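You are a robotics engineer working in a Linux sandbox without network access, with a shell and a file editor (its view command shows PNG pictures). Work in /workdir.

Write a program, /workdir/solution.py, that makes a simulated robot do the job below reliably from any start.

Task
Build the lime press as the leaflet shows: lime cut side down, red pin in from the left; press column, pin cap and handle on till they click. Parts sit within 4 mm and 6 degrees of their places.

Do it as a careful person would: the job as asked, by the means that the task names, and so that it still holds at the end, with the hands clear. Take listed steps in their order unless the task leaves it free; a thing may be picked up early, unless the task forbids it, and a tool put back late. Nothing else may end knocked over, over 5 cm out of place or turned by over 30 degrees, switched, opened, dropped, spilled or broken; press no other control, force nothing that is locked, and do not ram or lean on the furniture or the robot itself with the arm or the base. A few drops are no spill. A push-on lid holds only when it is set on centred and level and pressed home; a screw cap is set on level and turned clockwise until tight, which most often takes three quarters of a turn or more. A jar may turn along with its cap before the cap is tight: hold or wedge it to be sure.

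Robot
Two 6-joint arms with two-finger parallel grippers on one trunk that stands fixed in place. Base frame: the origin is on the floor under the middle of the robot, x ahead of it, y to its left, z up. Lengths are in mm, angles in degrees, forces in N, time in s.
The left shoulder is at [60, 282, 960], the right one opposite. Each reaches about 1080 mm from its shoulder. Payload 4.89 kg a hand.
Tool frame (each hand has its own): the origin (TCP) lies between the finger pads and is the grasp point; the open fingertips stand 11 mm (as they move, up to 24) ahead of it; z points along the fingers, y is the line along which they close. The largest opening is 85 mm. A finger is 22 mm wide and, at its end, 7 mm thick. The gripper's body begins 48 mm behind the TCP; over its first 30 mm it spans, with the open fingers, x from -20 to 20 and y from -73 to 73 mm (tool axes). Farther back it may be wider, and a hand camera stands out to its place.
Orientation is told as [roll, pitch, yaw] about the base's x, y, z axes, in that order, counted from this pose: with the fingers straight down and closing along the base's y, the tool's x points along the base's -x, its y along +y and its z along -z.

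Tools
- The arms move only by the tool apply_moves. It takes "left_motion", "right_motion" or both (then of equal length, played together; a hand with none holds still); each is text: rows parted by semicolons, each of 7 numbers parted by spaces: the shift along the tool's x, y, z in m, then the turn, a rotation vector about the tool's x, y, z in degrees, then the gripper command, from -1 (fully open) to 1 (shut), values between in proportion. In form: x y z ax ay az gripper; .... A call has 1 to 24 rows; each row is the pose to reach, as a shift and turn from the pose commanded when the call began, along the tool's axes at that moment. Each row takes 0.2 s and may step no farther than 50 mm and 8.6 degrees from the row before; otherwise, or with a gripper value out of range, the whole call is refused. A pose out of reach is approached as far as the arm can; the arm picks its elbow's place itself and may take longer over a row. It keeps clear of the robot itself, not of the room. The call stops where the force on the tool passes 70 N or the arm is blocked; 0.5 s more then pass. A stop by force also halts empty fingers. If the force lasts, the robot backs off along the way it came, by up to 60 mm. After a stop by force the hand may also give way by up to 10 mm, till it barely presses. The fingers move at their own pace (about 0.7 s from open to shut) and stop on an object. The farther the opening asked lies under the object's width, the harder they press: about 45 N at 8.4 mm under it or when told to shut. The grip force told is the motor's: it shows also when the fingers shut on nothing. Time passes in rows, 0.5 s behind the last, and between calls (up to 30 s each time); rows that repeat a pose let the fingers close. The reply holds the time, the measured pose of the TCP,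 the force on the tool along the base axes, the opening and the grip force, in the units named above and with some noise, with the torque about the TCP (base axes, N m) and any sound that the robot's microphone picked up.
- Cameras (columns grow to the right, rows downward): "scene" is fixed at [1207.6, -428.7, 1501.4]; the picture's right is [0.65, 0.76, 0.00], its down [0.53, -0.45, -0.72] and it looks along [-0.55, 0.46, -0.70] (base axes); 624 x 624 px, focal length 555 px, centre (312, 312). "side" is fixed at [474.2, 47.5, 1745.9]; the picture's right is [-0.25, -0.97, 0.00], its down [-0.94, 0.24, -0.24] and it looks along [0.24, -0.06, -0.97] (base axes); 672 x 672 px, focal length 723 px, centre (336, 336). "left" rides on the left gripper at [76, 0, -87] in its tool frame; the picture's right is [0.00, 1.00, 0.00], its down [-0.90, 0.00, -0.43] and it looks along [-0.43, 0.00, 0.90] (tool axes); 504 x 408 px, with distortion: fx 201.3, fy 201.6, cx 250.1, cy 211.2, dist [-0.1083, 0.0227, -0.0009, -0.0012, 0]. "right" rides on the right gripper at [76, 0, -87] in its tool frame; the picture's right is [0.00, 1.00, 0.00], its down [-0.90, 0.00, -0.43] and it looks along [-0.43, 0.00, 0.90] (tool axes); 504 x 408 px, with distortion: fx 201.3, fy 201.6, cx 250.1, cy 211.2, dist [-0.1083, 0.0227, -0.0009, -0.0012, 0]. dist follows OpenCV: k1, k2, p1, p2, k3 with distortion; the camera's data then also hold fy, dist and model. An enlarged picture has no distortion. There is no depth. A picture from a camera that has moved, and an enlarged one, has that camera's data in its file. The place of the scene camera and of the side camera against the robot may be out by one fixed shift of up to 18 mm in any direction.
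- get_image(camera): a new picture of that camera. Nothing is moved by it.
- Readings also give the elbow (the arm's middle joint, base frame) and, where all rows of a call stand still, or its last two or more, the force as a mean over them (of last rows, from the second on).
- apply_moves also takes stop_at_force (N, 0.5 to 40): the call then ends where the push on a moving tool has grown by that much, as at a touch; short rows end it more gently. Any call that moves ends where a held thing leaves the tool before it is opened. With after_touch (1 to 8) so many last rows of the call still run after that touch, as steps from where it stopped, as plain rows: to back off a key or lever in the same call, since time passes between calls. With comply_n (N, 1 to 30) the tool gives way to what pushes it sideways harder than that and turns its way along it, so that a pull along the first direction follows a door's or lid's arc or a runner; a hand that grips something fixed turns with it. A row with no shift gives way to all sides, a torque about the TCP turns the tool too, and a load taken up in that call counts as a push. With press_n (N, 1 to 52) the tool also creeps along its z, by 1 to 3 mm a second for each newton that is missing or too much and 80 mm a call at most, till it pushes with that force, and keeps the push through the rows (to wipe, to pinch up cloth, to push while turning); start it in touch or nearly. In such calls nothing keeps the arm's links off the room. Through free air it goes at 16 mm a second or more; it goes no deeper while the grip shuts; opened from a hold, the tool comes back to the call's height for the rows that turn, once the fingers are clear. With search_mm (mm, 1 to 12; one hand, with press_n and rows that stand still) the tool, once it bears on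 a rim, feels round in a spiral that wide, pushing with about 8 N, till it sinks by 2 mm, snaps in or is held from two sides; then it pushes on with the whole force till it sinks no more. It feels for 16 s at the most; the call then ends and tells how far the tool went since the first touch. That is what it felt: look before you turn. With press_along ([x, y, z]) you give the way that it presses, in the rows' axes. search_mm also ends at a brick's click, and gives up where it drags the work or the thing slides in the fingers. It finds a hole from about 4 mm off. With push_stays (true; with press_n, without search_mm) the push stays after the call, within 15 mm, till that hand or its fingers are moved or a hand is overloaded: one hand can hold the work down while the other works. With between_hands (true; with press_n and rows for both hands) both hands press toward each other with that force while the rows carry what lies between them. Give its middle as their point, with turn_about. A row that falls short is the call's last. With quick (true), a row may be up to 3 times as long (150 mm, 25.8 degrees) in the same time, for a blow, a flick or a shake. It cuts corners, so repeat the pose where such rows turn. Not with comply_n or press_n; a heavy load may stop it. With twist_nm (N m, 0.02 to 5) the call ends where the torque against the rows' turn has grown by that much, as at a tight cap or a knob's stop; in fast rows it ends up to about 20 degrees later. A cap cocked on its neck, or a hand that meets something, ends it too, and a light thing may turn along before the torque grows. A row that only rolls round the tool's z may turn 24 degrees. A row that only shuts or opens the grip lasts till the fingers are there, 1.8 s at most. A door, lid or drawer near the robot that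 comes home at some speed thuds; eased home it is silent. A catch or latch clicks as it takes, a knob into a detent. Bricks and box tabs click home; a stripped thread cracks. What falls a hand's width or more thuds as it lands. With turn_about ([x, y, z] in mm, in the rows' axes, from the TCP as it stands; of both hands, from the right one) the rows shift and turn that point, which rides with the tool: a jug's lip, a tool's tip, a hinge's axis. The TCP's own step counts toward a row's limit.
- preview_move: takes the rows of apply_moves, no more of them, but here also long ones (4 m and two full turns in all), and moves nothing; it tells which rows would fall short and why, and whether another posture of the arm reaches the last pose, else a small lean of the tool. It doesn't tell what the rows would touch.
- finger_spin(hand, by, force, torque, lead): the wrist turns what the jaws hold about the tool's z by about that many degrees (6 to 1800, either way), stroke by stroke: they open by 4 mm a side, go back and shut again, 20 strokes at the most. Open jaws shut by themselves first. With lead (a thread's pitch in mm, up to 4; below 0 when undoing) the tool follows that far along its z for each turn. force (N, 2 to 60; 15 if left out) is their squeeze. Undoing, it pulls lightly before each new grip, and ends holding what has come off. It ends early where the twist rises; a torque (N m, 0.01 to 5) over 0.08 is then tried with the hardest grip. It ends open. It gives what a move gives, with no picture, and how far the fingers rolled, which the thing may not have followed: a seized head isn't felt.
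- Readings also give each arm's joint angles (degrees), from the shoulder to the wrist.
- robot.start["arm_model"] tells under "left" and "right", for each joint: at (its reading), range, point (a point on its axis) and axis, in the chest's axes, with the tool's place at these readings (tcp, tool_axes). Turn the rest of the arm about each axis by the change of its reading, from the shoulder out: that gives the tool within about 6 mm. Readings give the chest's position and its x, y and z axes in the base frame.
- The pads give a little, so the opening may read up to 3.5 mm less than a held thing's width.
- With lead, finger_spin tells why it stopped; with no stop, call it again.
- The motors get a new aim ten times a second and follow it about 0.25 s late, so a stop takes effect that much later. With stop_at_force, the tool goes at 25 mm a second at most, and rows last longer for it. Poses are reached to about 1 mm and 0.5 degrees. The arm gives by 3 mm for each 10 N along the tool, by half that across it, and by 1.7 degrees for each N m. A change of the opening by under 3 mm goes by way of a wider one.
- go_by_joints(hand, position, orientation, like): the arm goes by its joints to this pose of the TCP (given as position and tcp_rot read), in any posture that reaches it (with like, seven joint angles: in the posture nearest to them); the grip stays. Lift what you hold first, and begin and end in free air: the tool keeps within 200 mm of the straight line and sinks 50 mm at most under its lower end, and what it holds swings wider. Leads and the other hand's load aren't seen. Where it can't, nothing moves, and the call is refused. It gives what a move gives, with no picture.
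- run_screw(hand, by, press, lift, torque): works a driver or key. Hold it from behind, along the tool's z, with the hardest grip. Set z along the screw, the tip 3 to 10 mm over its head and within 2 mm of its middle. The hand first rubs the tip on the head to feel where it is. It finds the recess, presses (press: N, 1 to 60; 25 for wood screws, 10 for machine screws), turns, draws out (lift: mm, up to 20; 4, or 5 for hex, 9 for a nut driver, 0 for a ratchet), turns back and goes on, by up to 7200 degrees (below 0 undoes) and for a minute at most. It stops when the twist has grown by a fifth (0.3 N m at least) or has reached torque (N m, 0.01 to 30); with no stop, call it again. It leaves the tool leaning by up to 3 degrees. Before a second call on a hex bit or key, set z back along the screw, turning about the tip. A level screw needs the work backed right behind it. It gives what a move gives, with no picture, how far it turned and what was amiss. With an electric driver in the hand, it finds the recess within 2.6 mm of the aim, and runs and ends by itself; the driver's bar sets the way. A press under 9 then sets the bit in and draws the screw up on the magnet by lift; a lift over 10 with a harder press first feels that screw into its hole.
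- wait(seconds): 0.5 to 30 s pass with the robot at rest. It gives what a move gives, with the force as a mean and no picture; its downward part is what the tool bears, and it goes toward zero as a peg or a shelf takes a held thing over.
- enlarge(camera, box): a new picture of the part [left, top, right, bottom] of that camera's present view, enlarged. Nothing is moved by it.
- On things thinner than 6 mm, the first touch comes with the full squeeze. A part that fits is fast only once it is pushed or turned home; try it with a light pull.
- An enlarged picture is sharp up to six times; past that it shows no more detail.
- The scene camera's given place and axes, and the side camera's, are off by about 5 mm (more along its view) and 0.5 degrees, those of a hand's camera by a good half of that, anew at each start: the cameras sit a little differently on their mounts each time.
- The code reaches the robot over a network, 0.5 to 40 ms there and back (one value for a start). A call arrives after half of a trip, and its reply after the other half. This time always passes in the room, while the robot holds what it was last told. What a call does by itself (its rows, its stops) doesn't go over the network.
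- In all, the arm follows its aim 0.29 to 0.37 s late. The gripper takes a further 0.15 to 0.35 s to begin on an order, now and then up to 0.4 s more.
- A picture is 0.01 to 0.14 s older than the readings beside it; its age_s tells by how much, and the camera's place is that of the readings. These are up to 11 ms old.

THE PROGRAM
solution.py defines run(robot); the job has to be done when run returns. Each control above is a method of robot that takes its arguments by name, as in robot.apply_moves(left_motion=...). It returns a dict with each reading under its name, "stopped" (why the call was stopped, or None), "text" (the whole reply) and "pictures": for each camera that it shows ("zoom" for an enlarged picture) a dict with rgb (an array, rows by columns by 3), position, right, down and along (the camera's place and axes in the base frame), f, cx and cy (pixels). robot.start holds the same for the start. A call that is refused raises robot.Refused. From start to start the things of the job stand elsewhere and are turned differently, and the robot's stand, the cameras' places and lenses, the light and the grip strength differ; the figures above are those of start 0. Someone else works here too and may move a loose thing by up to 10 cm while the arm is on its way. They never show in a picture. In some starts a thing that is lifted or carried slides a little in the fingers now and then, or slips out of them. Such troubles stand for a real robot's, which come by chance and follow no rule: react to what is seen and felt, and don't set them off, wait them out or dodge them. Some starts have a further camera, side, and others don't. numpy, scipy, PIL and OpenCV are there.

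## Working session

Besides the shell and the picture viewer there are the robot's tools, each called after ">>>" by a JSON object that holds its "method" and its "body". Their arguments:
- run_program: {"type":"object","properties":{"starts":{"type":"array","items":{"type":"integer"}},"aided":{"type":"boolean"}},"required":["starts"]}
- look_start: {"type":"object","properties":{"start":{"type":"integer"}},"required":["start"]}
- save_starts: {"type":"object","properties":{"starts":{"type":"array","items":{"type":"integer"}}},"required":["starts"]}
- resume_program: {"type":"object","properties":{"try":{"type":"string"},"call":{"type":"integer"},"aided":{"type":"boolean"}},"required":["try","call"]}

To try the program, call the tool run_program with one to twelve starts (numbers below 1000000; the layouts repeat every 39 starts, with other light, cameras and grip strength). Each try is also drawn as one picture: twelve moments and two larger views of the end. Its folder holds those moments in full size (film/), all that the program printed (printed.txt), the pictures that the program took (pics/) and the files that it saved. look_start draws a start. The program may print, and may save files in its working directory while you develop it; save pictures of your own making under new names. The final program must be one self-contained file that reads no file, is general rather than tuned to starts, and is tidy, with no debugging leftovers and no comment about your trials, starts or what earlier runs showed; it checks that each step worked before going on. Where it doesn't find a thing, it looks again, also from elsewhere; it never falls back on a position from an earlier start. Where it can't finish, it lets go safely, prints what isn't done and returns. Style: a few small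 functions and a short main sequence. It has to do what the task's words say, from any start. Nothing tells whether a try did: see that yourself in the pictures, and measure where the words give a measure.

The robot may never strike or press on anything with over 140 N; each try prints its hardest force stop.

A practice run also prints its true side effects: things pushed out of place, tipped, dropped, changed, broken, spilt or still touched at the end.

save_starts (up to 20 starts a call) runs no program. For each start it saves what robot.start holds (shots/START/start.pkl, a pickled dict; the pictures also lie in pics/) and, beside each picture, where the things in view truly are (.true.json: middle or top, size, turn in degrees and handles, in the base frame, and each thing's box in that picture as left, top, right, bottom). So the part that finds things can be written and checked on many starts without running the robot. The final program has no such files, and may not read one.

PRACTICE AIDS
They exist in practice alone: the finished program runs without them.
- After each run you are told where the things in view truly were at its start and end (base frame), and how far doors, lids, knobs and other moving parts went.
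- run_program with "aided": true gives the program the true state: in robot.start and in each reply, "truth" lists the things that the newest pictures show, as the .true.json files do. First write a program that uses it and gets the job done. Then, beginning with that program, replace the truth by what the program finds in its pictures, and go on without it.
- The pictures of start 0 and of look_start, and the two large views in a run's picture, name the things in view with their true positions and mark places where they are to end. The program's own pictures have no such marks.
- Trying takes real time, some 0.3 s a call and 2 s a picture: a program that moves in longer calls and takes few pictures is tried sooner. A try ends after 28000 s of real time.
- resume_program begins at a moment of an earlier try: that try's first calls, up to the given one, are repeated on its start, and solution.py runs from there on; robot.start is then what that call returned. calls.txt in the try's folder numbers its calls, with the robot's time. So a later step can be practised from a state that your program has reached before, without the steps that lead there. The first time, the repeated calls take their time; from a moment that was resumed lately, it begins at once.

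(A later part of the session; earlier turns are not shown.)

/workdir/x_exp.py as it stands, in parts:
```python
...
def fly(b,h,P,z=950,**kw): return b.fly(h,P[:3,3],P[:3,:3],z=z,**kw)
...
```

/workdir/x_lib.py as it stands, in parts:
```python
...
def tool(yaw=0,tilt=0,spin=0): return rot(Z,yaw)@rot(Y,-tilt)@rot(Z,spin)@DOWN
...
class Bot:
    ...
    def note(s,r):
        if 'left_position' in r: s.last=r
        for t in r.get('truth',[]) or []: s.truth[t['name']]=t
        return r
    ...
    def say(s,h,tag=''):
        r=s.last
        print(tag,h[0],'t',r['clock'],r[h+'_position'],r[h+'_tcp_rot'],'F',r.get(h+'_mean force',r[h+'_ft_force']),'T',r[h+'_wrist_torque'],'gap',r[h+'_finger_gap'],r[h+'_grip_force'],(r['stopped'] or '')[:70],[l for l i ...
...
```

View /workdir/v/a.png

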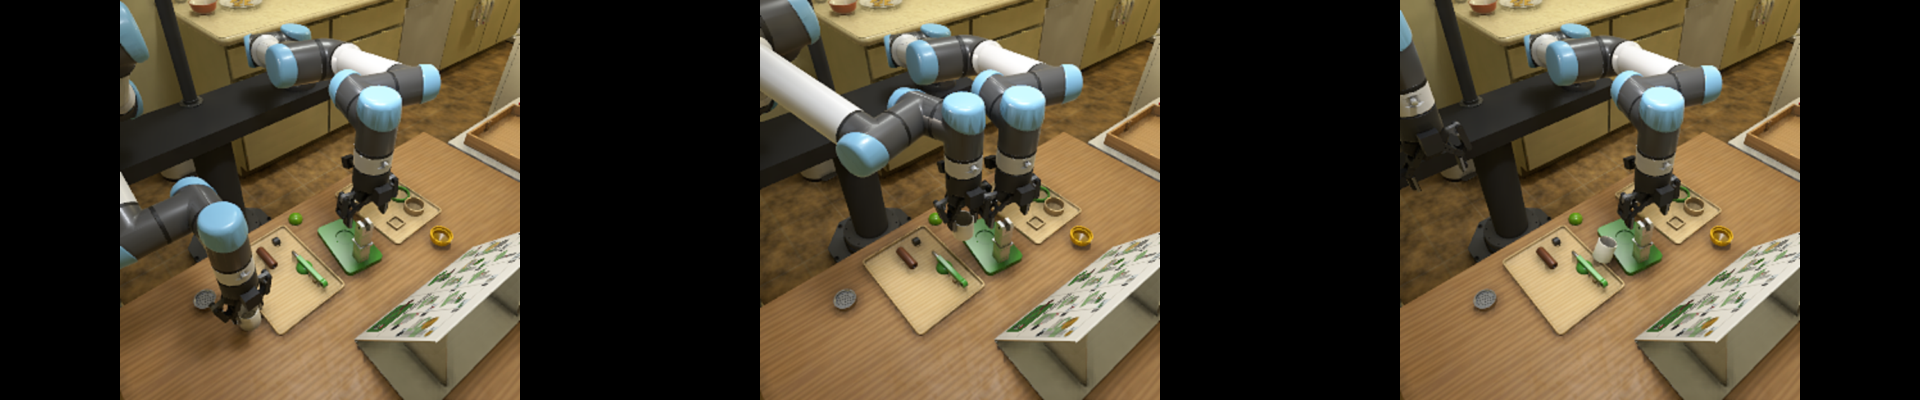

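```bash
cd /workdir && ls -la . src runs && cat src/a_geom.py src/b_shape.py src/c_fit.py src/d_parts.py
```

```text
.:
total 108
drwxr-xr-x  8 agent agent  4096 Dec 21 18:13 .
drwxr-xr-x 22 root  root   4096 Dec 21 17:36 ..
-rw-r--r--  1 agent agent  1932 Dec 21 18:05 dev.py
-rw-r--r--  1 agent agent  1542 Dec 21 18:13 e1.py
-rw-r--r--  1 agent agent  2502 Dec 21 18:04 m1.py
-rw-r--r--  1 agent agent   669 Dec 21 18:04 m2.py
-rw-r--r--  1 agent agent   623 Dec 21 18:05 m3.py
-rw-r--r--  1 agent agent  3198 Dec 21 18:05 m4.py
-rw-r--r--  1 agent agent   771 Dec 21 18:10 m5.py
-rw-r--r--  1 agent agent    56 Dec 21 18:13 mk.sh
-rw-r--r--  1 agent agent   567 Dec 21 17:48 mont.py
-rw-r--r--  1 agent agent   293 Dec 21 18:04 mounts0.pkl
drwxr-xr-x  2 agent agent  4096 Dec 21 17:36 pics
drwxr-xr-x 11 agent agent  4096 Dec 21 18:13 runs
drwxr-xr-x 42 agent agent  4096 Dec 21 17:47 shots
-rw-r--r--  1 agent agent 20792 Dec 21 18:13 solution.py
drwxr-xr-x  2 agent agent  4096 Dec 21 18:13 src
drwxr-xr-x  3 agent agent  4096 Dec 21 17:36 start0
-rw-r--r--  1 agent agent   271 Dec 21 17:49 tr.py
drwxr-xr-x  2 agent agent  4096 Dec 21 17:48 v
-rw-r--r--  1 agent agent  2219 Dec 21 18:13 x_exp.py
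-rw-r--r--  1 agent agent  4030 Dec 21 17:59 x_lib.py

runs:
total 44
drwxr-xr-x 11 agent agent 4096 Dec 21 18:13 .
drwxr-xr-x  8 agent agent 4096 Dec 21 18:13 ..
drwxr-xr-x  4 agent agent 4096 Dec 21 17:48 003_start0
drwxr-xr-x  3 agent agent 4096 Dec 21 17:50 004_start1
drwxr-xr-x  4 agent agent 4096 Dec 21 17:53 005_start0
drwxr-xr-x  4 agent agent 4096 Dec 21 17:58 006_start0
drwxr-xr-x  4 agent agent 4096 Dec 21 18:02 007_start0
drwxr-xr-x  4 agent agent 4096 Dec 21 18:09 008_start0
drwxr-xr-x  4 agent agent 4096 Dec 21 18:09 008_start21
drwxr-xr-x  4 agent agent 4096 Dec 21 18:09 008_start30
drwxr-xr-x  4 agent agent 4096 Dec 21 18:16 009_start0

src:
total 28
drwxr-xr-x 2 agent agent 4096 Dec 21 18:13 .
drwxr-xr-x 8 agent agent 4096 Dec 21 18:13 ..
-rw-r--r-- 1 agent agent 1241 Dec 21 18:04 a_geom.py
-rw-r--r-- 1 agent agent 3956 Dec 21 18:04 b_shape.py
-rw-r--r-- 1 agent agent 5466 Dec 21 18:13 c_fit.py
-rw-r--r-- 1 agent agent 2338 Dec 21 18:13 d_parts.py
import itertools

import cv2
import numpy as np
from scipy.spatial.transform import Rotation

X, Y, Z = np.eye(3)
inv = np.linalg.inv
norm = np.linalg.norm


class Trouble(Exception):
    """A step did not work."""


# ---------------------------------------------------------------- poses (4 x 4, mm)

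def unit(v):
    return np.asarray(v, float) / norm(v)


def frame(axes=np.eye(3), origin=(0, 0, 0)):
    pose = np.eye(4)
    pose[:3, :3], pose[:3, 3] = axes, origin
    return pose


def shift(*v):
    return frame(origin=np.ravel(v))


def turn(axis, degrees):
    return frame(Rotation.from_rotvec(np.multiply(axis, degrees), degrees=True).as_matrix())


def nudge(step):
    """The pose for three shifts (mm) and a rotation vector (degrees)."""
    return shift(step[:3]) @ turn(step[3:], 1)


def difference(a, b):
    """The step, in a's axes, for which a @ nudge(step) is b."""
    rel = inv(a) @ b
    return np.r_[rel[:3, 3], Rotation.from_matrix(rel[:3, :3]).as_rotvec(degrees=True)]


def apply(pose, points):
    return np.asarray(points) @ pose[:3, :3].T + pose[:3, 3]


def angle(a, b):
    return np.degrees(np.arctan2(norm(np.cross(a, b)), np.dot(a, b)))


def heading(v):
    return np.degrees(np.arctan2(v[1], v[0]))


# ---------------------------------------------------------------- shapes

def circle(sides=36):
    a = np.linspace(0, 2 * np.pi, sides, endpoint=False)
    return np.c_[np.cos(a), np.sin(a)]


SQUARE = np.array([(1., -1), (1, 1), (-1, 1), (-1, -1)])
ALONG_X, ALONG_Y = turn(Y, 90), turn(X, -90)


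def rounded(half_x, half_y, radius):
    arcs = [np.radians(np.linspace(-90, 0, 7) + 90 * i) for i in range(4)]
    return np.vstack([corner * (half_x - radius, half_y - radius) + radius * np.c_[np.cos(a), np.sin(a)]
                      for corner, a in zip(SQUARE, arcs)])


def loft(outline, profile, place=np.eye(4)):
    """A surface as a grid of points: the outline at each (scale, height) of the profile."""
    return np.array([apply(place, np.c_[outline * s, np.full(len(outline), h)]) for s, h in profile])


def prism(outline, low, high, place=np.eye(4)):
    return loft(np.array(outline, float), [(0, low), (1, low), (1, high), (0, high)], place)


def box(x, y, z):
    return prism(SQUARE * (np.ptp(x) / 2, np.ptp(y) / 2), *z, shift(np.mean(x), np.mean(y), 0))


def lathe(profile, place=np.eye(4)):
    return loft(circle(), profile, place)


def dome(radius, height, start=0):
    return [(radius * np.cos(a), height * np.sin(a)) for a in np.radians(np.arange(start, 91, 10))]


class Shape:
    """Triangles, and points along their edges with the normals of the faces to both sides."""

    def __init__(self, *grids, spacing=2.0):
        triangles, edges = [], []
        for g in grids:
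            beside = np.roll(g, -1, 1)
            normal = np.cross(beside[1:] - g[:-1], g[1:] - beside[:-1])
            normal /= norm(normal, axis=2, keepdims=True) + 1e-9
            triangles += [np.stack([g[:-1], beside[:-1], g[1:]], 2), np.stack([beside[:-1], beside[1:], g[1:]], 2)]
            rims = np.concatenate([-normal[:1], normal, -normal[-1:]])
            edges += [np.stack([g, beside, rims[:-1], rims[1:]], 2),
                      np.stack([g[:-1], g[1:], np.roll(normal, 1, 1), normal], 2)]
        triangles = np.concatenate([t.reshape(-1, 3, 3) for t in triangles])
        area = norm(np.cross(triangles[:, 1] - triangles[:, 0], triangles[:, 2] - triangles[:, 0]), axis=1)
        self.triangles = triangles[area > 1e-4]
        start, end, left, right = np.concatenate([e.reshape(-1, 4, 3) for e in edges]).transpose(1, 0, 2)
        length = norm(end - start, axis=1)
        count = np.where((length > 1e-3) & ((left * right).sum(1) < 0.99999), np.ceil(length / spacing), 0).astype(int)
        edge = np.repeat(np.arange(len(count)), count)
        along = np.concatenate([(np.arange(n) + 0.5) / n for n in count if n])
        self.points = start[edge] + along[:, None] * (end - start)[edge]
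        self.tangents = (end - start)[edge] / length[edge, None]
        self.left, self.right = left[edge], right[edge]
        self.sharp = (self.left * self.right).sum(1) < 0.8

    def edges(self, eye, screens=np.zeros((0, 3, 3))):
        """Points and tangents of the creases and outlines that are visible from the eye."""
        rays = eye - self.points
        a, b = (rays * self.left).sum(1) > 0, (rays * self.right).sum(1) > 0
        drawn = np.flatnonzero((a != b) | (self.sharp & a))
        drawn = drawn[~hidden(self.points[drawn], eye, np.concatenate([self.triangles, screens]))]
        return self.points[drawn], self.tangents[drawn]


def hidden(points, eye, triangles):
    """Which points lie behind one of the triangles, as seen from the eye."""
    corners, rays = (triangles - eye).astype(np.float32), (points - eye).astype(np.float32)
    sides = np.cross(np.roll(corners, -1, 1), np.roll(corners, -2, 1))
    volume = (corners[:, 0] * sides[:, 0]).sum(1)
    sides = sides[abs(volume) > 1e-3] / volume[abs(volume) > 1e-3, None, None]
    a, b, c = (rays @ sides[:, i].T for i in range(3))
    return ((a >= 0) & (b >= 0) & (c >= 0) & (a + b + c > 1 + 0.8 / norm(rays, axis=1)[:, None])).any(1)


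# ---------------------------------------------------------------- pictures and edge fitting

class View:
    """An undistorted picture; its camera's given pose is corrected by mounts[camera]."""

    def __init__(self, camera, picture, mounts, screens=np.zeros((0, 3, 3))):
        self.camera, self.mounts, self.screens, self.rgb = camera, mounts, screens, picture["rgb"]
        axes = Rotation.from_matrix(np.c_[picture["right"], picture["down"], picture["along"]])
        self.given = frame(axes.as_matrix(), picture["position"])
        self.f, self.centre = picture["f"], np.array([picture["cx"], picture["cy"]]) - 0.5
        self.tone = np.log(cv2.GaussianBlur(self.rgb.astype(np.float32), (0, 0), 1.0) + 25)

    @property
    def pose(self):
        return self.given @ nudge(self.mounts[self.camera])

    def project(self, points):
        local = apply(inv(self.pose), points)
        return self.f * local[..., :2] / np.maximum(local[..., 2:], 1) + self.centre

    def covers(self, pixels, margin=2):
        return ((pixels >= margin) & (pixels < np.array(self.rgb.shape[1::-1]) - 1 - margin)).all(-1)

    def outline(self, shape, pose):
        """The shape's visible edge points (own frame), their pixels and the edges' normals in the picture."""
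        back = inv(pose)
        points, tangents = shape.edges(apply(back, self.pose[:3, 3]), apply(back, self.screens))
        pixels = self.project(apply(pose, points))
        along = self.project(apply(pose, points + tangents)) - pixels
        length = norm(along, axis=1)
        keep = self.covers(pixels) & (length > 0.25 * self.scale(pose))
        return points[keep], pixels[keep], (along[:, ::-1] * (1, -1))[keep] / length[keep, None]

    def scale(self, pose):
        """Pixels per mm at that place."""
        return self.f / max(apply(inv(self.pose), pose[:3, 3])[2], 50)

    def nearest_edges(self, pixels, normals, reach):
        """How far along each normal the likeliest edge lies (px), and how sure that edge is (0 to 1)."""
        steps = np.arange(-np.ceil(reach) - 2, np.ceil(reach) + 3)
        line = pixels[:, None] + steps[:, None] * normals[:, None]
        aside = 1.5 * (normals[:, ::-1] * (1, -1))[:, None]
        tone = sum(sample(self.tone, line + k * aside) for k in (-1, 0, 1)) / 3
        slope = norm(tone[:, 2:] - tone[:, :-2], axis=2)
        before, here, after = slope[:, :-2], slope[:, 1:-1], slope[:, 2:]
        sure = np.where((here > before) & (here >= after), here ** 2 / (here ** 2 + 0.12 ** 2), 0)
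        where = steps[2:-2] + 0.5 * (before - after) / np.minimum(before - 2 * here + after, -1e-6)
        best = np.arange(len(pixels)), (sure * np.exp(-(steps[2:-2] / reach) ** 2)).argmax(1)
        return np.where(sure[best] > 0, where[best], 0), sure[best]


def sample(image, pixels):
    grid = pixels.astype(np.float32)
    return cv2.remap(image, grid[..., 0], grid[..., 1], cv2.INTER_LINEAR, borderMode=cv2.BORDER_REPLICATE)


def motion_terms(levers, pulls):
    """How a measure with these gradients changes as its points shift (per mm) and turn (per degree)."""
    return np.c_[pulls, np.radians(np.cross(levers, pulls))]


def edge_equations(view, shape, pose, reach):
    """Per edge point: its miss (mm), its weight, and the miss's slopes by the pose and by the camera's mount."""
    points, pixels, normals = view.outline(shape, pose)
    if not len(points):
        return np.zeros(0), np.zeros(0), np.zeros((0, 6)), np.zeros((0, 6))
    scale, to_camera = view.scale(pose), inv(view.pose) @ pose
    reach = max(reach * scale, 2.0)
    miss, sure = view.nearest_edges(pixels, normals, reach)
    local = apply(to_camera, points)
    pulls = np.c_[normals, -(normals * local[:, :2]).sum(1) / local[:, 2]] * view.f / local[:, 2:] / scale
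    weight = sure / (1 + (miss / (0.4 * reach)) ** 2)
    return miss / scale, weight, motion_terms(points, pulls @ to_camera[:3, :3]), -motion_terms(local, pulls)


def fit(shape, pose, views, spread, reaches=(4, 3, 2, 1.5, 1, 0.7, 0.7), calibrate=()):
    """The pose that lays the shape's edges on those in the views.

    spread tells how far (mm, degrees, own axes) the first guess may be off; the mounts of the cameras
    named in calibrate are adjusted along with the pose.
    """
    guess = pose
    prior = 1 / np.r_[np.maximum(spread, 1e-3), np.tile(MOUNT_SPREAD, len(calibrate))] ** 2
    for reach in reaches:
        off = np.concatenate([-difference(pose, guess)] + [views[0].mounts[c] for c in calibrate])
        lhs, rhs = np.diag(prior), -prior * off
        for view in views:
            miss, weight, by_pose, by_mount = edge_equations(view, shape, pose, reach)
            slopes = np.hstack([by_pose] + [by_mount * (view.camera == c) for c in calibrate])
            weight = weight / EDGE_NOISE ** 2
            lhs, rhs = lhs + slopes.T * weight @ slopes, rhs + slopes.T @ (weight * miss)
        step = np.linalg.solve(lhs, rhs)
        pose = pose @ nudge(step[:6])
        for i, camera in enumerate(calibrate, 1):
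            views[0].mounts[camera] += step[6 * i:6 * i + 6]
    return pose


def agreement(shape, pose, views, reach=1.0):
    """The share of the shape's visible edges that the views show where the pose puts them."""
    weights = np.concatenate([edge_equations(view, shape, pose, reach)[1] for view in views])
    return weights.sum() / max(len(weights), 20)


MOUNT_SPREAD = np.array([2.5, 2.5, 5.0, 0.3, 0.3, 0.3])
EDGE_NOISE = 0.6


# ---------------------------------------------------------------- the parts
# Each part's axes are those of the built press: x from the handle to the column, y to the left, z up.

CHEEK = [(-15, -118.3), (-15, -140), (-10, -145), (10, -145), (15, -140), (15, -118.3)]
SHAPES = {
    "base": Shape(prism(rounded(84.9, 54.9, 13.9), -0.7, 16.8),
                  loft(SQUARE, [(15.5, 16.8), (15.5, 14)], shift(55, 0, 0)),
                  lathe([(26, 16.8), (26, 14)], shift(-20, 0, 0)), spacing=3),
    "column": Shape(box((-15, 15), (-15, 15), (0, 118.3)), box((-18.8, 18.8), (-18.8, 18.8), (70, 75.2)),
                    prism(CHEEK, 6.3, 15, ALONG_Y), prism(CHEEK, -15, -6.3, ALONG_Y),
                    box((10, 15), (-6.3, 6.3), (118.3, 128.4)), box((-15, -10), (-6.3, 6.3), (118.3, 128.4)),
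                    lathe([(4.3, -15), (4.3, 15)], shift(0, 0, 133.2) @ ALONG_Y)),
    "beaker": Shape(lathe([(0, 0), (24.5, 0), (24.5, 52), (22.3, 52), (22.3, 3), (0, 3)])),
    "bracket": Shape(loft(SQUARE, [(15.5, 0), (19.4, 0), (19.4, 33.6), (15.5, 33.6), (15.5, 0)]),
                     lathe([(26.2, 0), (31.8, 0), (31.8, 11), (26.2, 11), (26.2, 0)], shift(-75, 0, 0)),
                     box((-45, -19.4), (-9, 9), (0, 11))),
    "funnel": Shape(lathe([(0, 0), (6, 0), (25.6, 12), (25.6, 22), (29.5, 22), (29.5, 32), (26.5, 32), (26.5, 25),
                           (22, 25), (22, 12.2), (3, 1)])),
    "strainer": Shape(lathe([(0, 0), (25.3, 0), (25.3, 16), (22, 16), (22, 10), (0, 10)])),
    "lime": Shape(lathe([(0, 0)] + dome(21, 22))),
    "lever": Shape(lathe([(4.2, -5.8), (10, -5.8), (10, 5.8), (4.2, 5.8), (4.2, -5.8)], ALONG_Y),
                   prism([(-100, 6.5), (-100, -6.7), (-7, -6.7), (-9.6, 2.7), (-20, 2.7), (-20, 6.5)][::1], -5.8, 5.8, ALONG_Y),
                   lathe([(0, -124), (3.5, -124), (5, -122.5), (5, -100)], ALONG_X),
                   lathe([(0, 0)] + dome(21, 13), shift(-75, 0, -18))),
    "pin": Shape(lathe([(0, -42), (2.4, -42), (4, -40.3), (4, 0), (10.9, 0), (10.9, 13.5), (0, 13.5)], ALONG_Y)),
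    "cap": Shape(lathe([(0, -16), (10, -16), (11, -15), (11, 0), (5.4, 0), (4, -2), (4, -9), (0, -9)], ALONG_Y)),
    "handle": Shape(lathe([(0, -69.5), (10.5, -69.5), (12, -66.5), (12, -3), (10.5, 0), (6.4, 0), (5, -2), (5, -20),
                           (0, -20)], ALONG_X)),
}
```

```bash
cd /workdir && cat x_lib.py x_exp.py e1.py mk.sh dev.py tr.py; cat runs/009_start0/printed.txt; cat runs/009_start0/calls.txt | cut -c1-200
```

```text
import numpy as np, time, pickle
from scipy.spatial.transform import Rotation as Rot
DOWN=np.diag([-1.,1,-1])
def unit(v): v=np.asarray(v,float); return v/np.linalg.norm(v)
def rot(axis,deg): return Rot.from_rotvec(np.radians(deg)*unit(axis)).as_matrix()
X,Y,Z=np.eye(3)
def tool(yaw=0,tilt=0,spin=0): return rot(Z,yaw)@rot(Y,-tilt)@rot(Z,spin)@DOWN
def wrist(h,p,z):
    s=1 if h=='left' else -1
    W=np.asarray(p)-242*z-[60,420*s,960]
    psi=np.arctan2(W[1],W[0])+s*np.arcsin(134.3/np.hypot(W[0],W[1]))
    et=np.array([-np.sin(psi),np.cos(psi),0]); er=np.array([np.cos(psi),np.sin(psi),0])
    a=unit(np.cross(z,et)); w=W-100*a
    return np.hypot(w@er,w[2]),a
def elbow_reach(h,p,R):
    d,a=wrist(h,p,R[:,2])
    return d,np.degrees(np.arctan2(np.cross(a,-R[:,0])@-R[:,2],a@-R[:,0]))
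def path(h,p0,R0,p1,R1,step):
    j0,j1=elbow_reach(h,p0,R0)[1],elbow_reach(h,p1,R1)[1]
    if np.linalg.norm(Rot.from_matrix(R0.T@R1).as_rotvec(degrees=True))<20 and abs(j0-j1)<60:
        at=lambda f:(p0+f*(p1-p0),R0@Rot.from_rotvec(f*Rot.from_matrix(R0.T@R1).as_rotvec()).as_matrix())
    else:
        def at(f):
            p=p0+f*(p1-p0); z=unit(R0[:,2]*(1-f)+R1[:,2]*f)
            x=-rot(-z,j0+f*(j1-j0))@wrist(h,p,z)[1]
            return p,np.c_[x,np.cross(z,x),z]
    n=max(1,int(np.ceil(np.linalg.norm(p1-p0)/step)))
    while True:
        P=[at(i/n) for i in range(n+1)]
        if all(Rot.from_matrix(a[1].T@b[1]).magnitude()<np.radians(8.4) for a,b in zip(P,P[1:])): return P[1:]
        n+=1
class Bot:
    def __init__(s,robot):
        s.r=robot; s.last=robot.start; s.truth={}; s.note(robot.start)
        s.grip={h:(1 if robot.start[h+'_grip_force']>5 else 1-2*min(85,robot.start[h+'_finger_gap'])/85) for h in('left','right')}
    def note(s,r):
        if 'left_position' in r: s.last=r
        for t in r.get('truth',[]) or []: s.truth[t['name']]=t
        return r
    def pose(s,h):
        return np.array(s.last[h+'_position']),Rot.from_euler('xyz',s.last[h+'_tcp_rot'],degrees=True).as_matrix()@DOWN
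    def rows(s,h,P,**kw):
        p0,R0=s.pose(h)
        for i in range(0,len(P),20):
            rows=';'.join('%.5f %.5f %.5f %.3f %.3f %.3f %.3f'%(*(R0.T@(p-p0)/1000),*Rot.from_matrix(R0.T@R).as_rotvec(degrees=True),s.grip[h]) for p,R in P[i:i+20])
            r=s.note(s.r.apply_moves(**{h+'_motion':rows},**kw))
            if r['stopped']: break
            p0,R0=P[i:i+20][-1]
        return r
    def move(s,h,p=None,R=None,gap=None,step=48,hold=0,via=(),**kw):
        p0,R0=s.pose(h)
        p=p0 if p is None else np.asarray(p,float); R=R0 if R is None else R
        if gap is not None: s.grip[h]=float(np.clip(1-2*gap/85,-1,1))
        P=[]
        for q,Q in list(via)+[(p,R)]:
            q=np.asarray(q,float); P+=path(h,p0,R0,q,Q,step); p0,R0=q,Q
        return s.rows(h,P+[P[-1]]*hold,**kw)
    def by(s,h,d,**kw): return s.move(h,s.pose(h)[0]+d,**kw)
    def fly(s,h,p,R,z=950,**kw):
        q,Q=s.pose(h)
        return s.move(h,p,R,via=[([q[0],q[1],max(q[2],z)],Q),([p[0],p[1],max(p[2],z)],R)],**kw)
    def say(s,h,tag=''):
        r=s.last
        print(tag,h[0],'t',r['clock'],r[h+'_position'],r[h+'_tcp_rot'],'F',r.get(h+'_mean force',r[h+'_ft_force']),'T',r[h+'_wrist_torque'],'gap',r[h+'_finger_gap'],r[h+'_grip_force'],(r['stopped'] or '')[:70],[l for l in r['text'].split('\n') if not l.startswith(('left','right','chest','clock','stopped in'))])
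CAMP=np.array([76.,0,-87]); CAMR=np.array([[0,1,0],[-.9026,0,-.4304],[-.4304,0,.9026]])
def view_pose(target,R,dist,off=12):
    ray=R@(CAMR[2]*np.cos(np.radians(off))-CAMR[1]*np.sin(np.radians(off)))
    return np.asarray(target)-dist*ray-R@CAMP
def zoom(b,h,target,radius):
    p,R=b.pose(h); c=CAMR@(R.T@(np.asarray(target)-p)-CAMP)
    x=c[:2]/c[2]; r2=x@x; uv=x*(1-.1083*r2+.0227*r2*r2)*201.4+[250.1,211.2]
    k=max(34,radius/c[2]*201.4)
    box=[uv[0]-k*1.235,uv[1]-k,uv[0]+k*1.235,uv[1]+k]
    box=[int(round(v)) for v in np.clip(box,0,[504,408,504,408])]
    return b.note(b.r.enlarge(camera=h,box=box))['pictures']['zoom']
mounts={'left':np.array([2.71,0.42,0.16,-0.01,-0.24,0.04]),'right':np.array([0.67,-2.01,8.64,0.39,0.07,-0.12])}
def T(b,h): p,R=b.pose(h); return frame(R,p)
def tip(gap): return -32.5+np.sqrt(57.15**2-(gap/2-4.9)**2)
def fingers(b,h):
    g=b.last[h+'_finger_gap']/2; t=tip(2*g)
    gs=[box((-11,11),(s*g,s*(g+8)),(t-38,t)) for s in(1,-1)]+[box((-13,13),(s*(g+7),s*(g+16)),(-50,t-7)) for s in(1,-1)]+[box((-20,20),(-70,70),(-80,-30))]
    return apply(T(b,h),Shape(*gs,spacing=50).triangles)
def see(b,h,name,pose,spread=(5,5,2,0,0,5),centre=None,radius=None,reaches=(4,3,2,1.5,1,.7,.7),extra=()):
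    s=SHAPES[name]; lo,hi=s.points.min(0),s.points.max(0)
    c=apply(pose,(lo+hi)/2 if centre is None else centre)
    scr=np.concatenate([fingers(b,h)]+[apply(p,SHAPES[n].triangles) for n,p in extra])
    v=View(h,zoom(b,h,c,radius or norm(hi-lo)/2),mounts,scr)
    p=fit(s,pose,[v],np.array(spread,float),reaches)
    print('  see',name,np.round(difference(pose,p),2),'%.2f'%agreement(s,p,[v]))
    return p
def mv(b,h,P,**kw): return b.move(h,P[:3,3],P[:3,:3],**kw)
def fly(b,h,P,z=950,**kw): return b.fly(h,P[:3,3],P[:3,:3],z=z,**kw)
def settle(b,h,P,tol=.45):
    for i in range(4):
        e=difference(T(b,h),P)
        if norm(e[:3])<tol and norm(e[3:])<.5: break
        mv(b,h,P,hold=1)
    print('  settle',i,np.round(difference(T(b,h),P),2))
def G(p,yaw=0,tilt=0): return frame(tool(yaw,tilt),p)
def tr(b,*names):
    b.note(b.r.wait(seconds=.5))
    for n in names: t=b.truth[n]; print('  TRUE',n,t['centre'],t['yaw'],t['tilt'],t['foot_top_z'])
def pick(b,h,name,pose,g,width,close=0,lift=60,z=950):
    fly(b,h,pose@g@shift(0,0,-80),gap=85,hold=1,z=z)
    pose=see(b,h,name,pose)
    mv(b,h,pose@g@shift(0,0,-30),gap=min(85,width+16),hold=1)
    mv(b,h,pose@g,step=10,hold=1); b.say(h,'at')
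    held=inv(T(b,h))@pose
    b.move(h,gap=close,hold=1); b.say(h,'shut')
    b.by(h,[0,0,lift],step=20,hold=2); b.say(h,'lift')
    p=see(b,h,name,T(b,h)@held,(1.5,1.5,1.5,2,2,2),reaches=(2,1.5,1,.7,.7))
    return inv(T(b,h))@p
def lookbase(b,h,B,yaw=0,extra=()):
    R=tool(yaw); c=apply(B,(0,0,17)); p=view_pose(c,R,270)
    b.fly(h,p,R,hold=2)
    return see(b,h,'base',B,(3,3,1,0,0,2),radius=100,extra=extra)
def run(robot):
    b=Bot(robot); h='left'
    B=shift(803,11,740)@turn(Z,-11.3)
    B=lookbase(b,h,B,-90)
    held=pick(b,h,'column',shift(638,40.5,740)@turn(Z,-38),G((0,0,112)),30)
    Q=B@shift(55,0,17.5)
    pre=shift(0,0,4)@Q@inv(held)
    fly(b,h,shift(0,0,25)@pre,z=900,hold=1); mv(b,h,pre,hold=1); settle(b,h,pre)
    see(b,h,'column',T(b,h)@held,(1.5,1.5,1.5,2,2,2),reaches=(2,1.5,1,.7,.7))
    b.by(h,[0,0,-20],step=2,stop_at_force=5); b.say(h,'touch'); print(difference(Q,T(b,h)@held))
    for f in (8,15,25,35,45):
        b.move(h,hold=4,press_n=f); b.say(h,'press %d'%f); print(difference(Q,T(b,h)@held))
    tr(b,'press column','press base')
    b.move(h,gap=50,hold=1); b.by(h,[0,0,70]); tr(b,'press column','press base')
    for z in (5.5,): C=see(b,h,'column',B@shift(55,0,z),(1,1,3,1,1,2)); print(difference(B,C))
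    b.fly(h,[600,330,1050],tool(),gap=85)
    h='right'
    B=lookbase(b,h,B,90,[('column',C)])
    held=pick(b,h,'beaker',shift(814,-309,740),G((0,0,48)),49)
    Q=B@shift(-20,0,12.5); pre=shift(0,0,9)@Q@inv(held)
    fly(b,h,shift(0,0,25)@pre,z=900,hold=1); mv(b,h,pre,hold=1); settle(b,h,pre)
    b.by(h,[0,0,-14],step=2,stop_at_force=3); b.say(h,'touch'); print(difference(Q,T(b,h)@held))
    b.move(h,gap=62,hold=1); b.by(h,[0,0,120]); tr(b,'juice beaker')
    b.fly(h,[600,-330,1050],tool(),gap=85)
    h='left'
    B=lookbase(b,h,B,-90,[('column',C),('beaker',Q)])
    held=pick(b,h,'bracket',shift(688.9,253.4,745)@turn(Z,-172.6),G((0,0,35),90+90)@turn(Z,0) if 0 else G((0,0,35),180),39)
    b.say(h)
cat src/[a-d]_*.py x_lib.py x_exp.py "$1" > solution.py
import glob, json, pickle, os
from PIL import Image
def load_src(names=None):
    G=globals()
    for f in sorted(glob.glob('/workdir/src/*.py')):
        if names is None or os.path.basename(f)[0] in names: exec(compile(open(f).read(),f,'exec'),G)
load_src()
np.set_printoptions(precision=2,suppress=True,linewidth=160)
def pic(path):
    p=json.load(open(path[:-4]+'.json')); p['rgb']=np.array(Image.open(path).convert('RGB')); return p
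def draw(view,items,k=2,crop=None):
    im=cv2.resize(view.rgb,None,fx=k,fy=k,interpolation=cv2.INTER_CUBIC)
    allp=[]
    for shape,pose in items:
        _,px,_=view.outline(shape,pose); allp.append(px)
        for u in (px+.5)*k-.5: cv2.circle(im,(int(round(u[0]*8)),int(round(u[1]*8))),8,(255,0,255),-1,cv2.LINE_AA,3)
    im=Image.fromarray(im)
    if crop is not None and len(np.vstack(allp)):
        a=np.vstack(allp)*k; im=im.crop((*(a.min(0)-crop).astype(int),*(a.max(0)+crop).astype(int)))
    return im
from mont import mont
def show(p): return np.r_[p[:3,3],Rotation.from_matrix(p[:3,:3]).as_euler('xyz',degrees=True)]
def ortho(view,origin,u,v,ur,vr,k=8,grid=5):
    us=np.arange(ur[0],ur[1],1/k); vs=np.arange(vr[1],vr[0],-1/k)
    P=np.asarray(origin)+us[None,:,None]*np.asarray(u)+vs[:,None,None]*np.asarray(v)
    im=sample(view.rgb,view.project(P)).copy(); ov=im.copy()
    for a in range(int(np.ceil(ur[0]/grid))*grid,int(ur[1]),grid):
        x=int(round((a-ur[0])*k)); cv2.line(ov,(x,0),(x,len(vs)),(0,255,255),1)
        if a%(2*grid)==0: cv2.putText(im,str(a),(x+1,10),0,.36,(255,0,0),1);cv2.putText(ov,str(a),(x+1,10),0,.36,(255,0,0),1)
    for a in range(int(np.ceil(vr[0]/grid))*grid,int(vr[1]),grid):
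        y=int(round((vr[1]-a)*k)); cv2.line(ov,(0,y),(len(us),y),(0,255,255),1)
        if a%(2*grid)==0: cv2.putText(im,str(a),(0,y-2),0,.36,(255,0,0),1);cv2.putText(ov,str(a),(0,y-2),0,.36,(255,0,0),1)
    return Image.fromarray(cv2.addWeighted(im,.7,ov,.3,0))
import json,glob,pickle
def truth(s):
    T={}
    for f in sorted(glob.glob(f'/workdir/shots/{s}/pics/*.true.json')):
        for t in json.load(open(f))['things']: T[t['name']]=t
    return T
def start(s): return pickle.load(open(f'/workdir/shots/{s}/start.pkl','rb'))
  see base [ 0.32 -0.58 -0.06 -0.    0.   -0.2 ] 0.59
  see column [ 0.36 -0.55 -0.69 -0.   -0.   -0.03] 0.49
at l t 9.5 [637.5, 38.9, 852.9] [0.0, -0.2, -38.0] F [0.3, 0.0, -0.5] T [-0.02, -0.01, 0.02] gap 46.4 0.2  []
shut l t 11.2 [637.5, 39.0, 853.0] [0.0, -0.2, -38.1] F [0.06, -0.05, 0.24] T [-0.03, 0.03, 0.0] gap 30.5 45.4  []
lift l t 12.8 [636.4, 38.6, 911.2] [0.0, -0.2, -38.1] F [-0.07, 0.0, -2.77] T [0.02, -0.03, 0.03] gap 30.0 45.1  []
  see column [ 0.37 -1.64  1.85 -0.3  -0.73 -0.23] 0.57
  settle 3 [-0.26  0.02 -0.08 -0.11 -0.07 -0.16]
  see column [-0.31 -0.06  0.18  0.16  0.01  0.09] 0.57
touch l t 22.2 [858.3, 0.7, 858.7] [0.1, 0.0, -11.4] F [-0.9, 4.6, -3.6] T [-0.32, -0.25, -0.08] gap 30.0 44.8 stopped in row 10 (left hand): the force on the tool changed by as muc ['heard: snap']
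[  0.66901005   1.09170302 -10.48427397  -0.20506572  -0.52861471
  -0.15891327]
press 8 l t 23.8 [858.3, 0.6, 858.7] [0.1, 0.0, -11.4] F [-1.43, 4.07, 4.27] T [-0.14, -0.14, -0.19] gap 30.0 45.0  []
[  0.68894478   0.99371013 -10.48427397  -0.20506572  -0.52861471
  -0.15891327]
press 15 l t 25.5 [858.3, 0.6, 858.7] [0.1, 0.0, -11.4] F [-0.75, 3.84, 10.56] T [-0.45, 0.0, -0.09] gap 30.0 44.8  []
[  0.68894478   0.99371013 -10.48427397  -0.20506572  -0.52861471
  -0.15891327]
press 25 l t 27.1 [858.3, 0.6, 858.7] [0.1, 0.0, -11.4] F [-0.8, 3.56, 19.77] T [-0.03, 0.08, -0.16] gap 30.0 44.8  []
[  0.68894478   0.99371013 -10.48427397  -0.20506572  -0.52861471
  -0.15891327]
press 35 l t 28.8 [858.3, 0.6, 858.7] [0.1, 0.0, -11.5] F [-1.9, 4.27, 29.79] T [-0.22, -0.05, -0.05] gap 30.0 44.7  []
[  0.68820775   0.99415125 -10.48427397  -0.20552705  -0.52843583
  -0.25891245]
press 45 l t 30.4 [858.3, 0.6, 858.7] [0.1, 0.0, -11.5] F [-1.75, 3.49, 39.57] T [-0.68, 0.14, -0.02] gap 30.0 44.8  []
[  0.68820775   0.99415125 -10.48427397  -0.20552705  -0.52843583
  -0.25891245]
  TRUE press column [857.0, 1.0, 818.0] 79.0 0 [746.0, 891.0]
  TRUE press base [803.0, 12.0, 749.0] -101.0 0 [740.0, 758.0]
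  TRUE press column [857.0, 1.0, 818.0] 79.0 0 [746.0, 891.0]
  TRUE press base [803.0, 12.0, 749.0] -101.0 0 [740.0, 758.0]
  see column [ 0.04  0.77  0.22 -0.04  0.1  -0.15] 0.45
[ 5.50445279e+01  7.65020252e-01  5.72217366e+00 -3.94585968e-02
  9.72654401e-02 -1.50732111e-01]
  see base [-0.37  2.12  0.37  0.    0.    0.16] 0.67
  see beaker [-1.68 -0.02  1.58 -0.   -0.   -0.33] 0.63
at r t 47.1 [812.6, -307.1, 789.6] [0.1, -0.2, -0.4] F [0.1, -0.3, -0.3] T [-0.03, -0.01, 0.04] gap 65.1 0.1  []
shut r t 49.4 [812.6, -307.1, 789.8] [0.1, -0.2, -0.4] F [0.03, -0.07, 0.18] T [0.0, 0.0, 0.01] gap 49.4 45.1  []
lift r t 51.0 [811.8, -307.5, 848.8] [0.1, -0.2, -0.4] F [-0.72, 0.12, -0.15] T [0.0, 0.02, 0.0] gap 49.4 44.3  []
  see beaker [-0.58  2.03  0.32  2.24  0.55 -0.36] 0.41
  settle 3 [24.86 89.1  92.16  1.96 -0.61  1.74]
touch r t 59.0 [793.9, -73.5, 899.0] [0.1, -0.6, -9.4] F [-0.3, -2.0, 0.4] T [0.15, -0.14, -0.05] gap 49.4 44.5 stopped in row 4 (right hand): the force on the tool changed by as muc []
[ 27.22402848 -86.08762794  98.48510152   2.23920242   0.19021027
   1.65318374]
  TRUE juice beaker [790.0, -62.0, 773.0] -154.0 25 [736.0, 811.0]
  see base [ 0.4  -1.65  0.19 -0.    0.   -0.15] 0.69
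  see bracket [-0.72 -0.31  0.65 -0.   -0.   -0.31] 0.63
at l t 71.8 [689.8, 253.2, 781.1] [0.0, 0.0, 7.3] F [-0.7, -1.5, 0.5] T [0.01, 0.0, 0.03] gap 54.8 0.2  []
shut l t 73.4 [689.8, 253.3, 781.2] [0.0, 0.0, 7.3] F [0.18, -0.09, 0.24] T [-0.05, 0.04, 0.02] gap 39.0 45.3  []
lift l t 75.0 [689.1, 253.0, 842.0] [0.0, 0.1, 7.3] F [-0.2, 0.16, -0.87] T [-0.02, 0.02, -0.05] gap 39.0 44.9  []
  see bracket [1.06 1.6  2.1  1.7  1.13 0.29] 0.51
 l t 75.0 [689.1, 253.0, 842.0] [0.0, 0.1, 7.3] F [-0.2, 0.16, -0.87] T [-0.02, 0.02, -0.05] gap 39.0 44.9  []
1 3.9 s apply_moves
2 4.0 s enlarge
3 6.7 s apply_moves
4 6.7 s enlarge
5 8.1 s apply_moves
6 9.5 s apply_moves
7 11.2 s apply_moves
8 12.8 s apply_moves
9 12.8 s enlarge
10 15.4 s apply_moves
11 16.4 s apply_moves
12 17.5 s apply_moves
13 18.5 s apply_moves
14 19.6 s apply_moves
15 19.6 s enlarge
16 22.2 s apply_moves
17 23.8 s apply_moves
18 25.5 s apply_moves
19 27.1 s apply_moves
20 28.8 s apply_moves
21 30.4 s apply_moves
22 31.4 s wait
23 33.7 s apply_moves
24 34.8 s apply_moves
25 35.8 s wait
26 35.8 s enlarge
27 37.4 s apply_moves
28 40.6 s apply_moves
29 40.6 s enlarge
30 44.0 s apply_moves
31 44.0 s enlarge
32 45.4 s apply_moves
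33 47.1 s apply_moves
34 49.4 s apply_moves
35 51.0 s apply_moves
36 51.0 s enlarge
37 53.4 s apply_moves
38 54.2 s apply_moves
39 55.1 s apply_moves
40 55.9 s apply_moves
41 56.8 s apply_moves
42 57.6 s apply_moves
43 59.0 s apply_moves
44 60.4 s apply_moves
45 61.7 s apply_moves
46 62.7 s wait
47 65.7 s apply_moves
48 66.7 s apply_moves
49 66.7 s enlarge
50 67.7 s apply_moves
51 67.7 s enlarge
52 70.3 s apply_moves
53 71.8 s apply_moves
54 73.4 s apply_moves
55 75.0 s apply_moves
56 75.0 s enlarge
```

```bash
cd /workdir && cat > e2.py <<'E'
def run(robot):
    b=Bot(robot); h='left'
    b.note(robot.wait(seconds=.5)); b.say(h)
    r=b.fly(h,[600,330,1050],tool(),gap=85); print(r['text'])
    r=b.fly(h,[600,330,1050],tool(),gap=85); print(r['text'])
E
sh mk.sh e2.py
```

```text
(no output)
```

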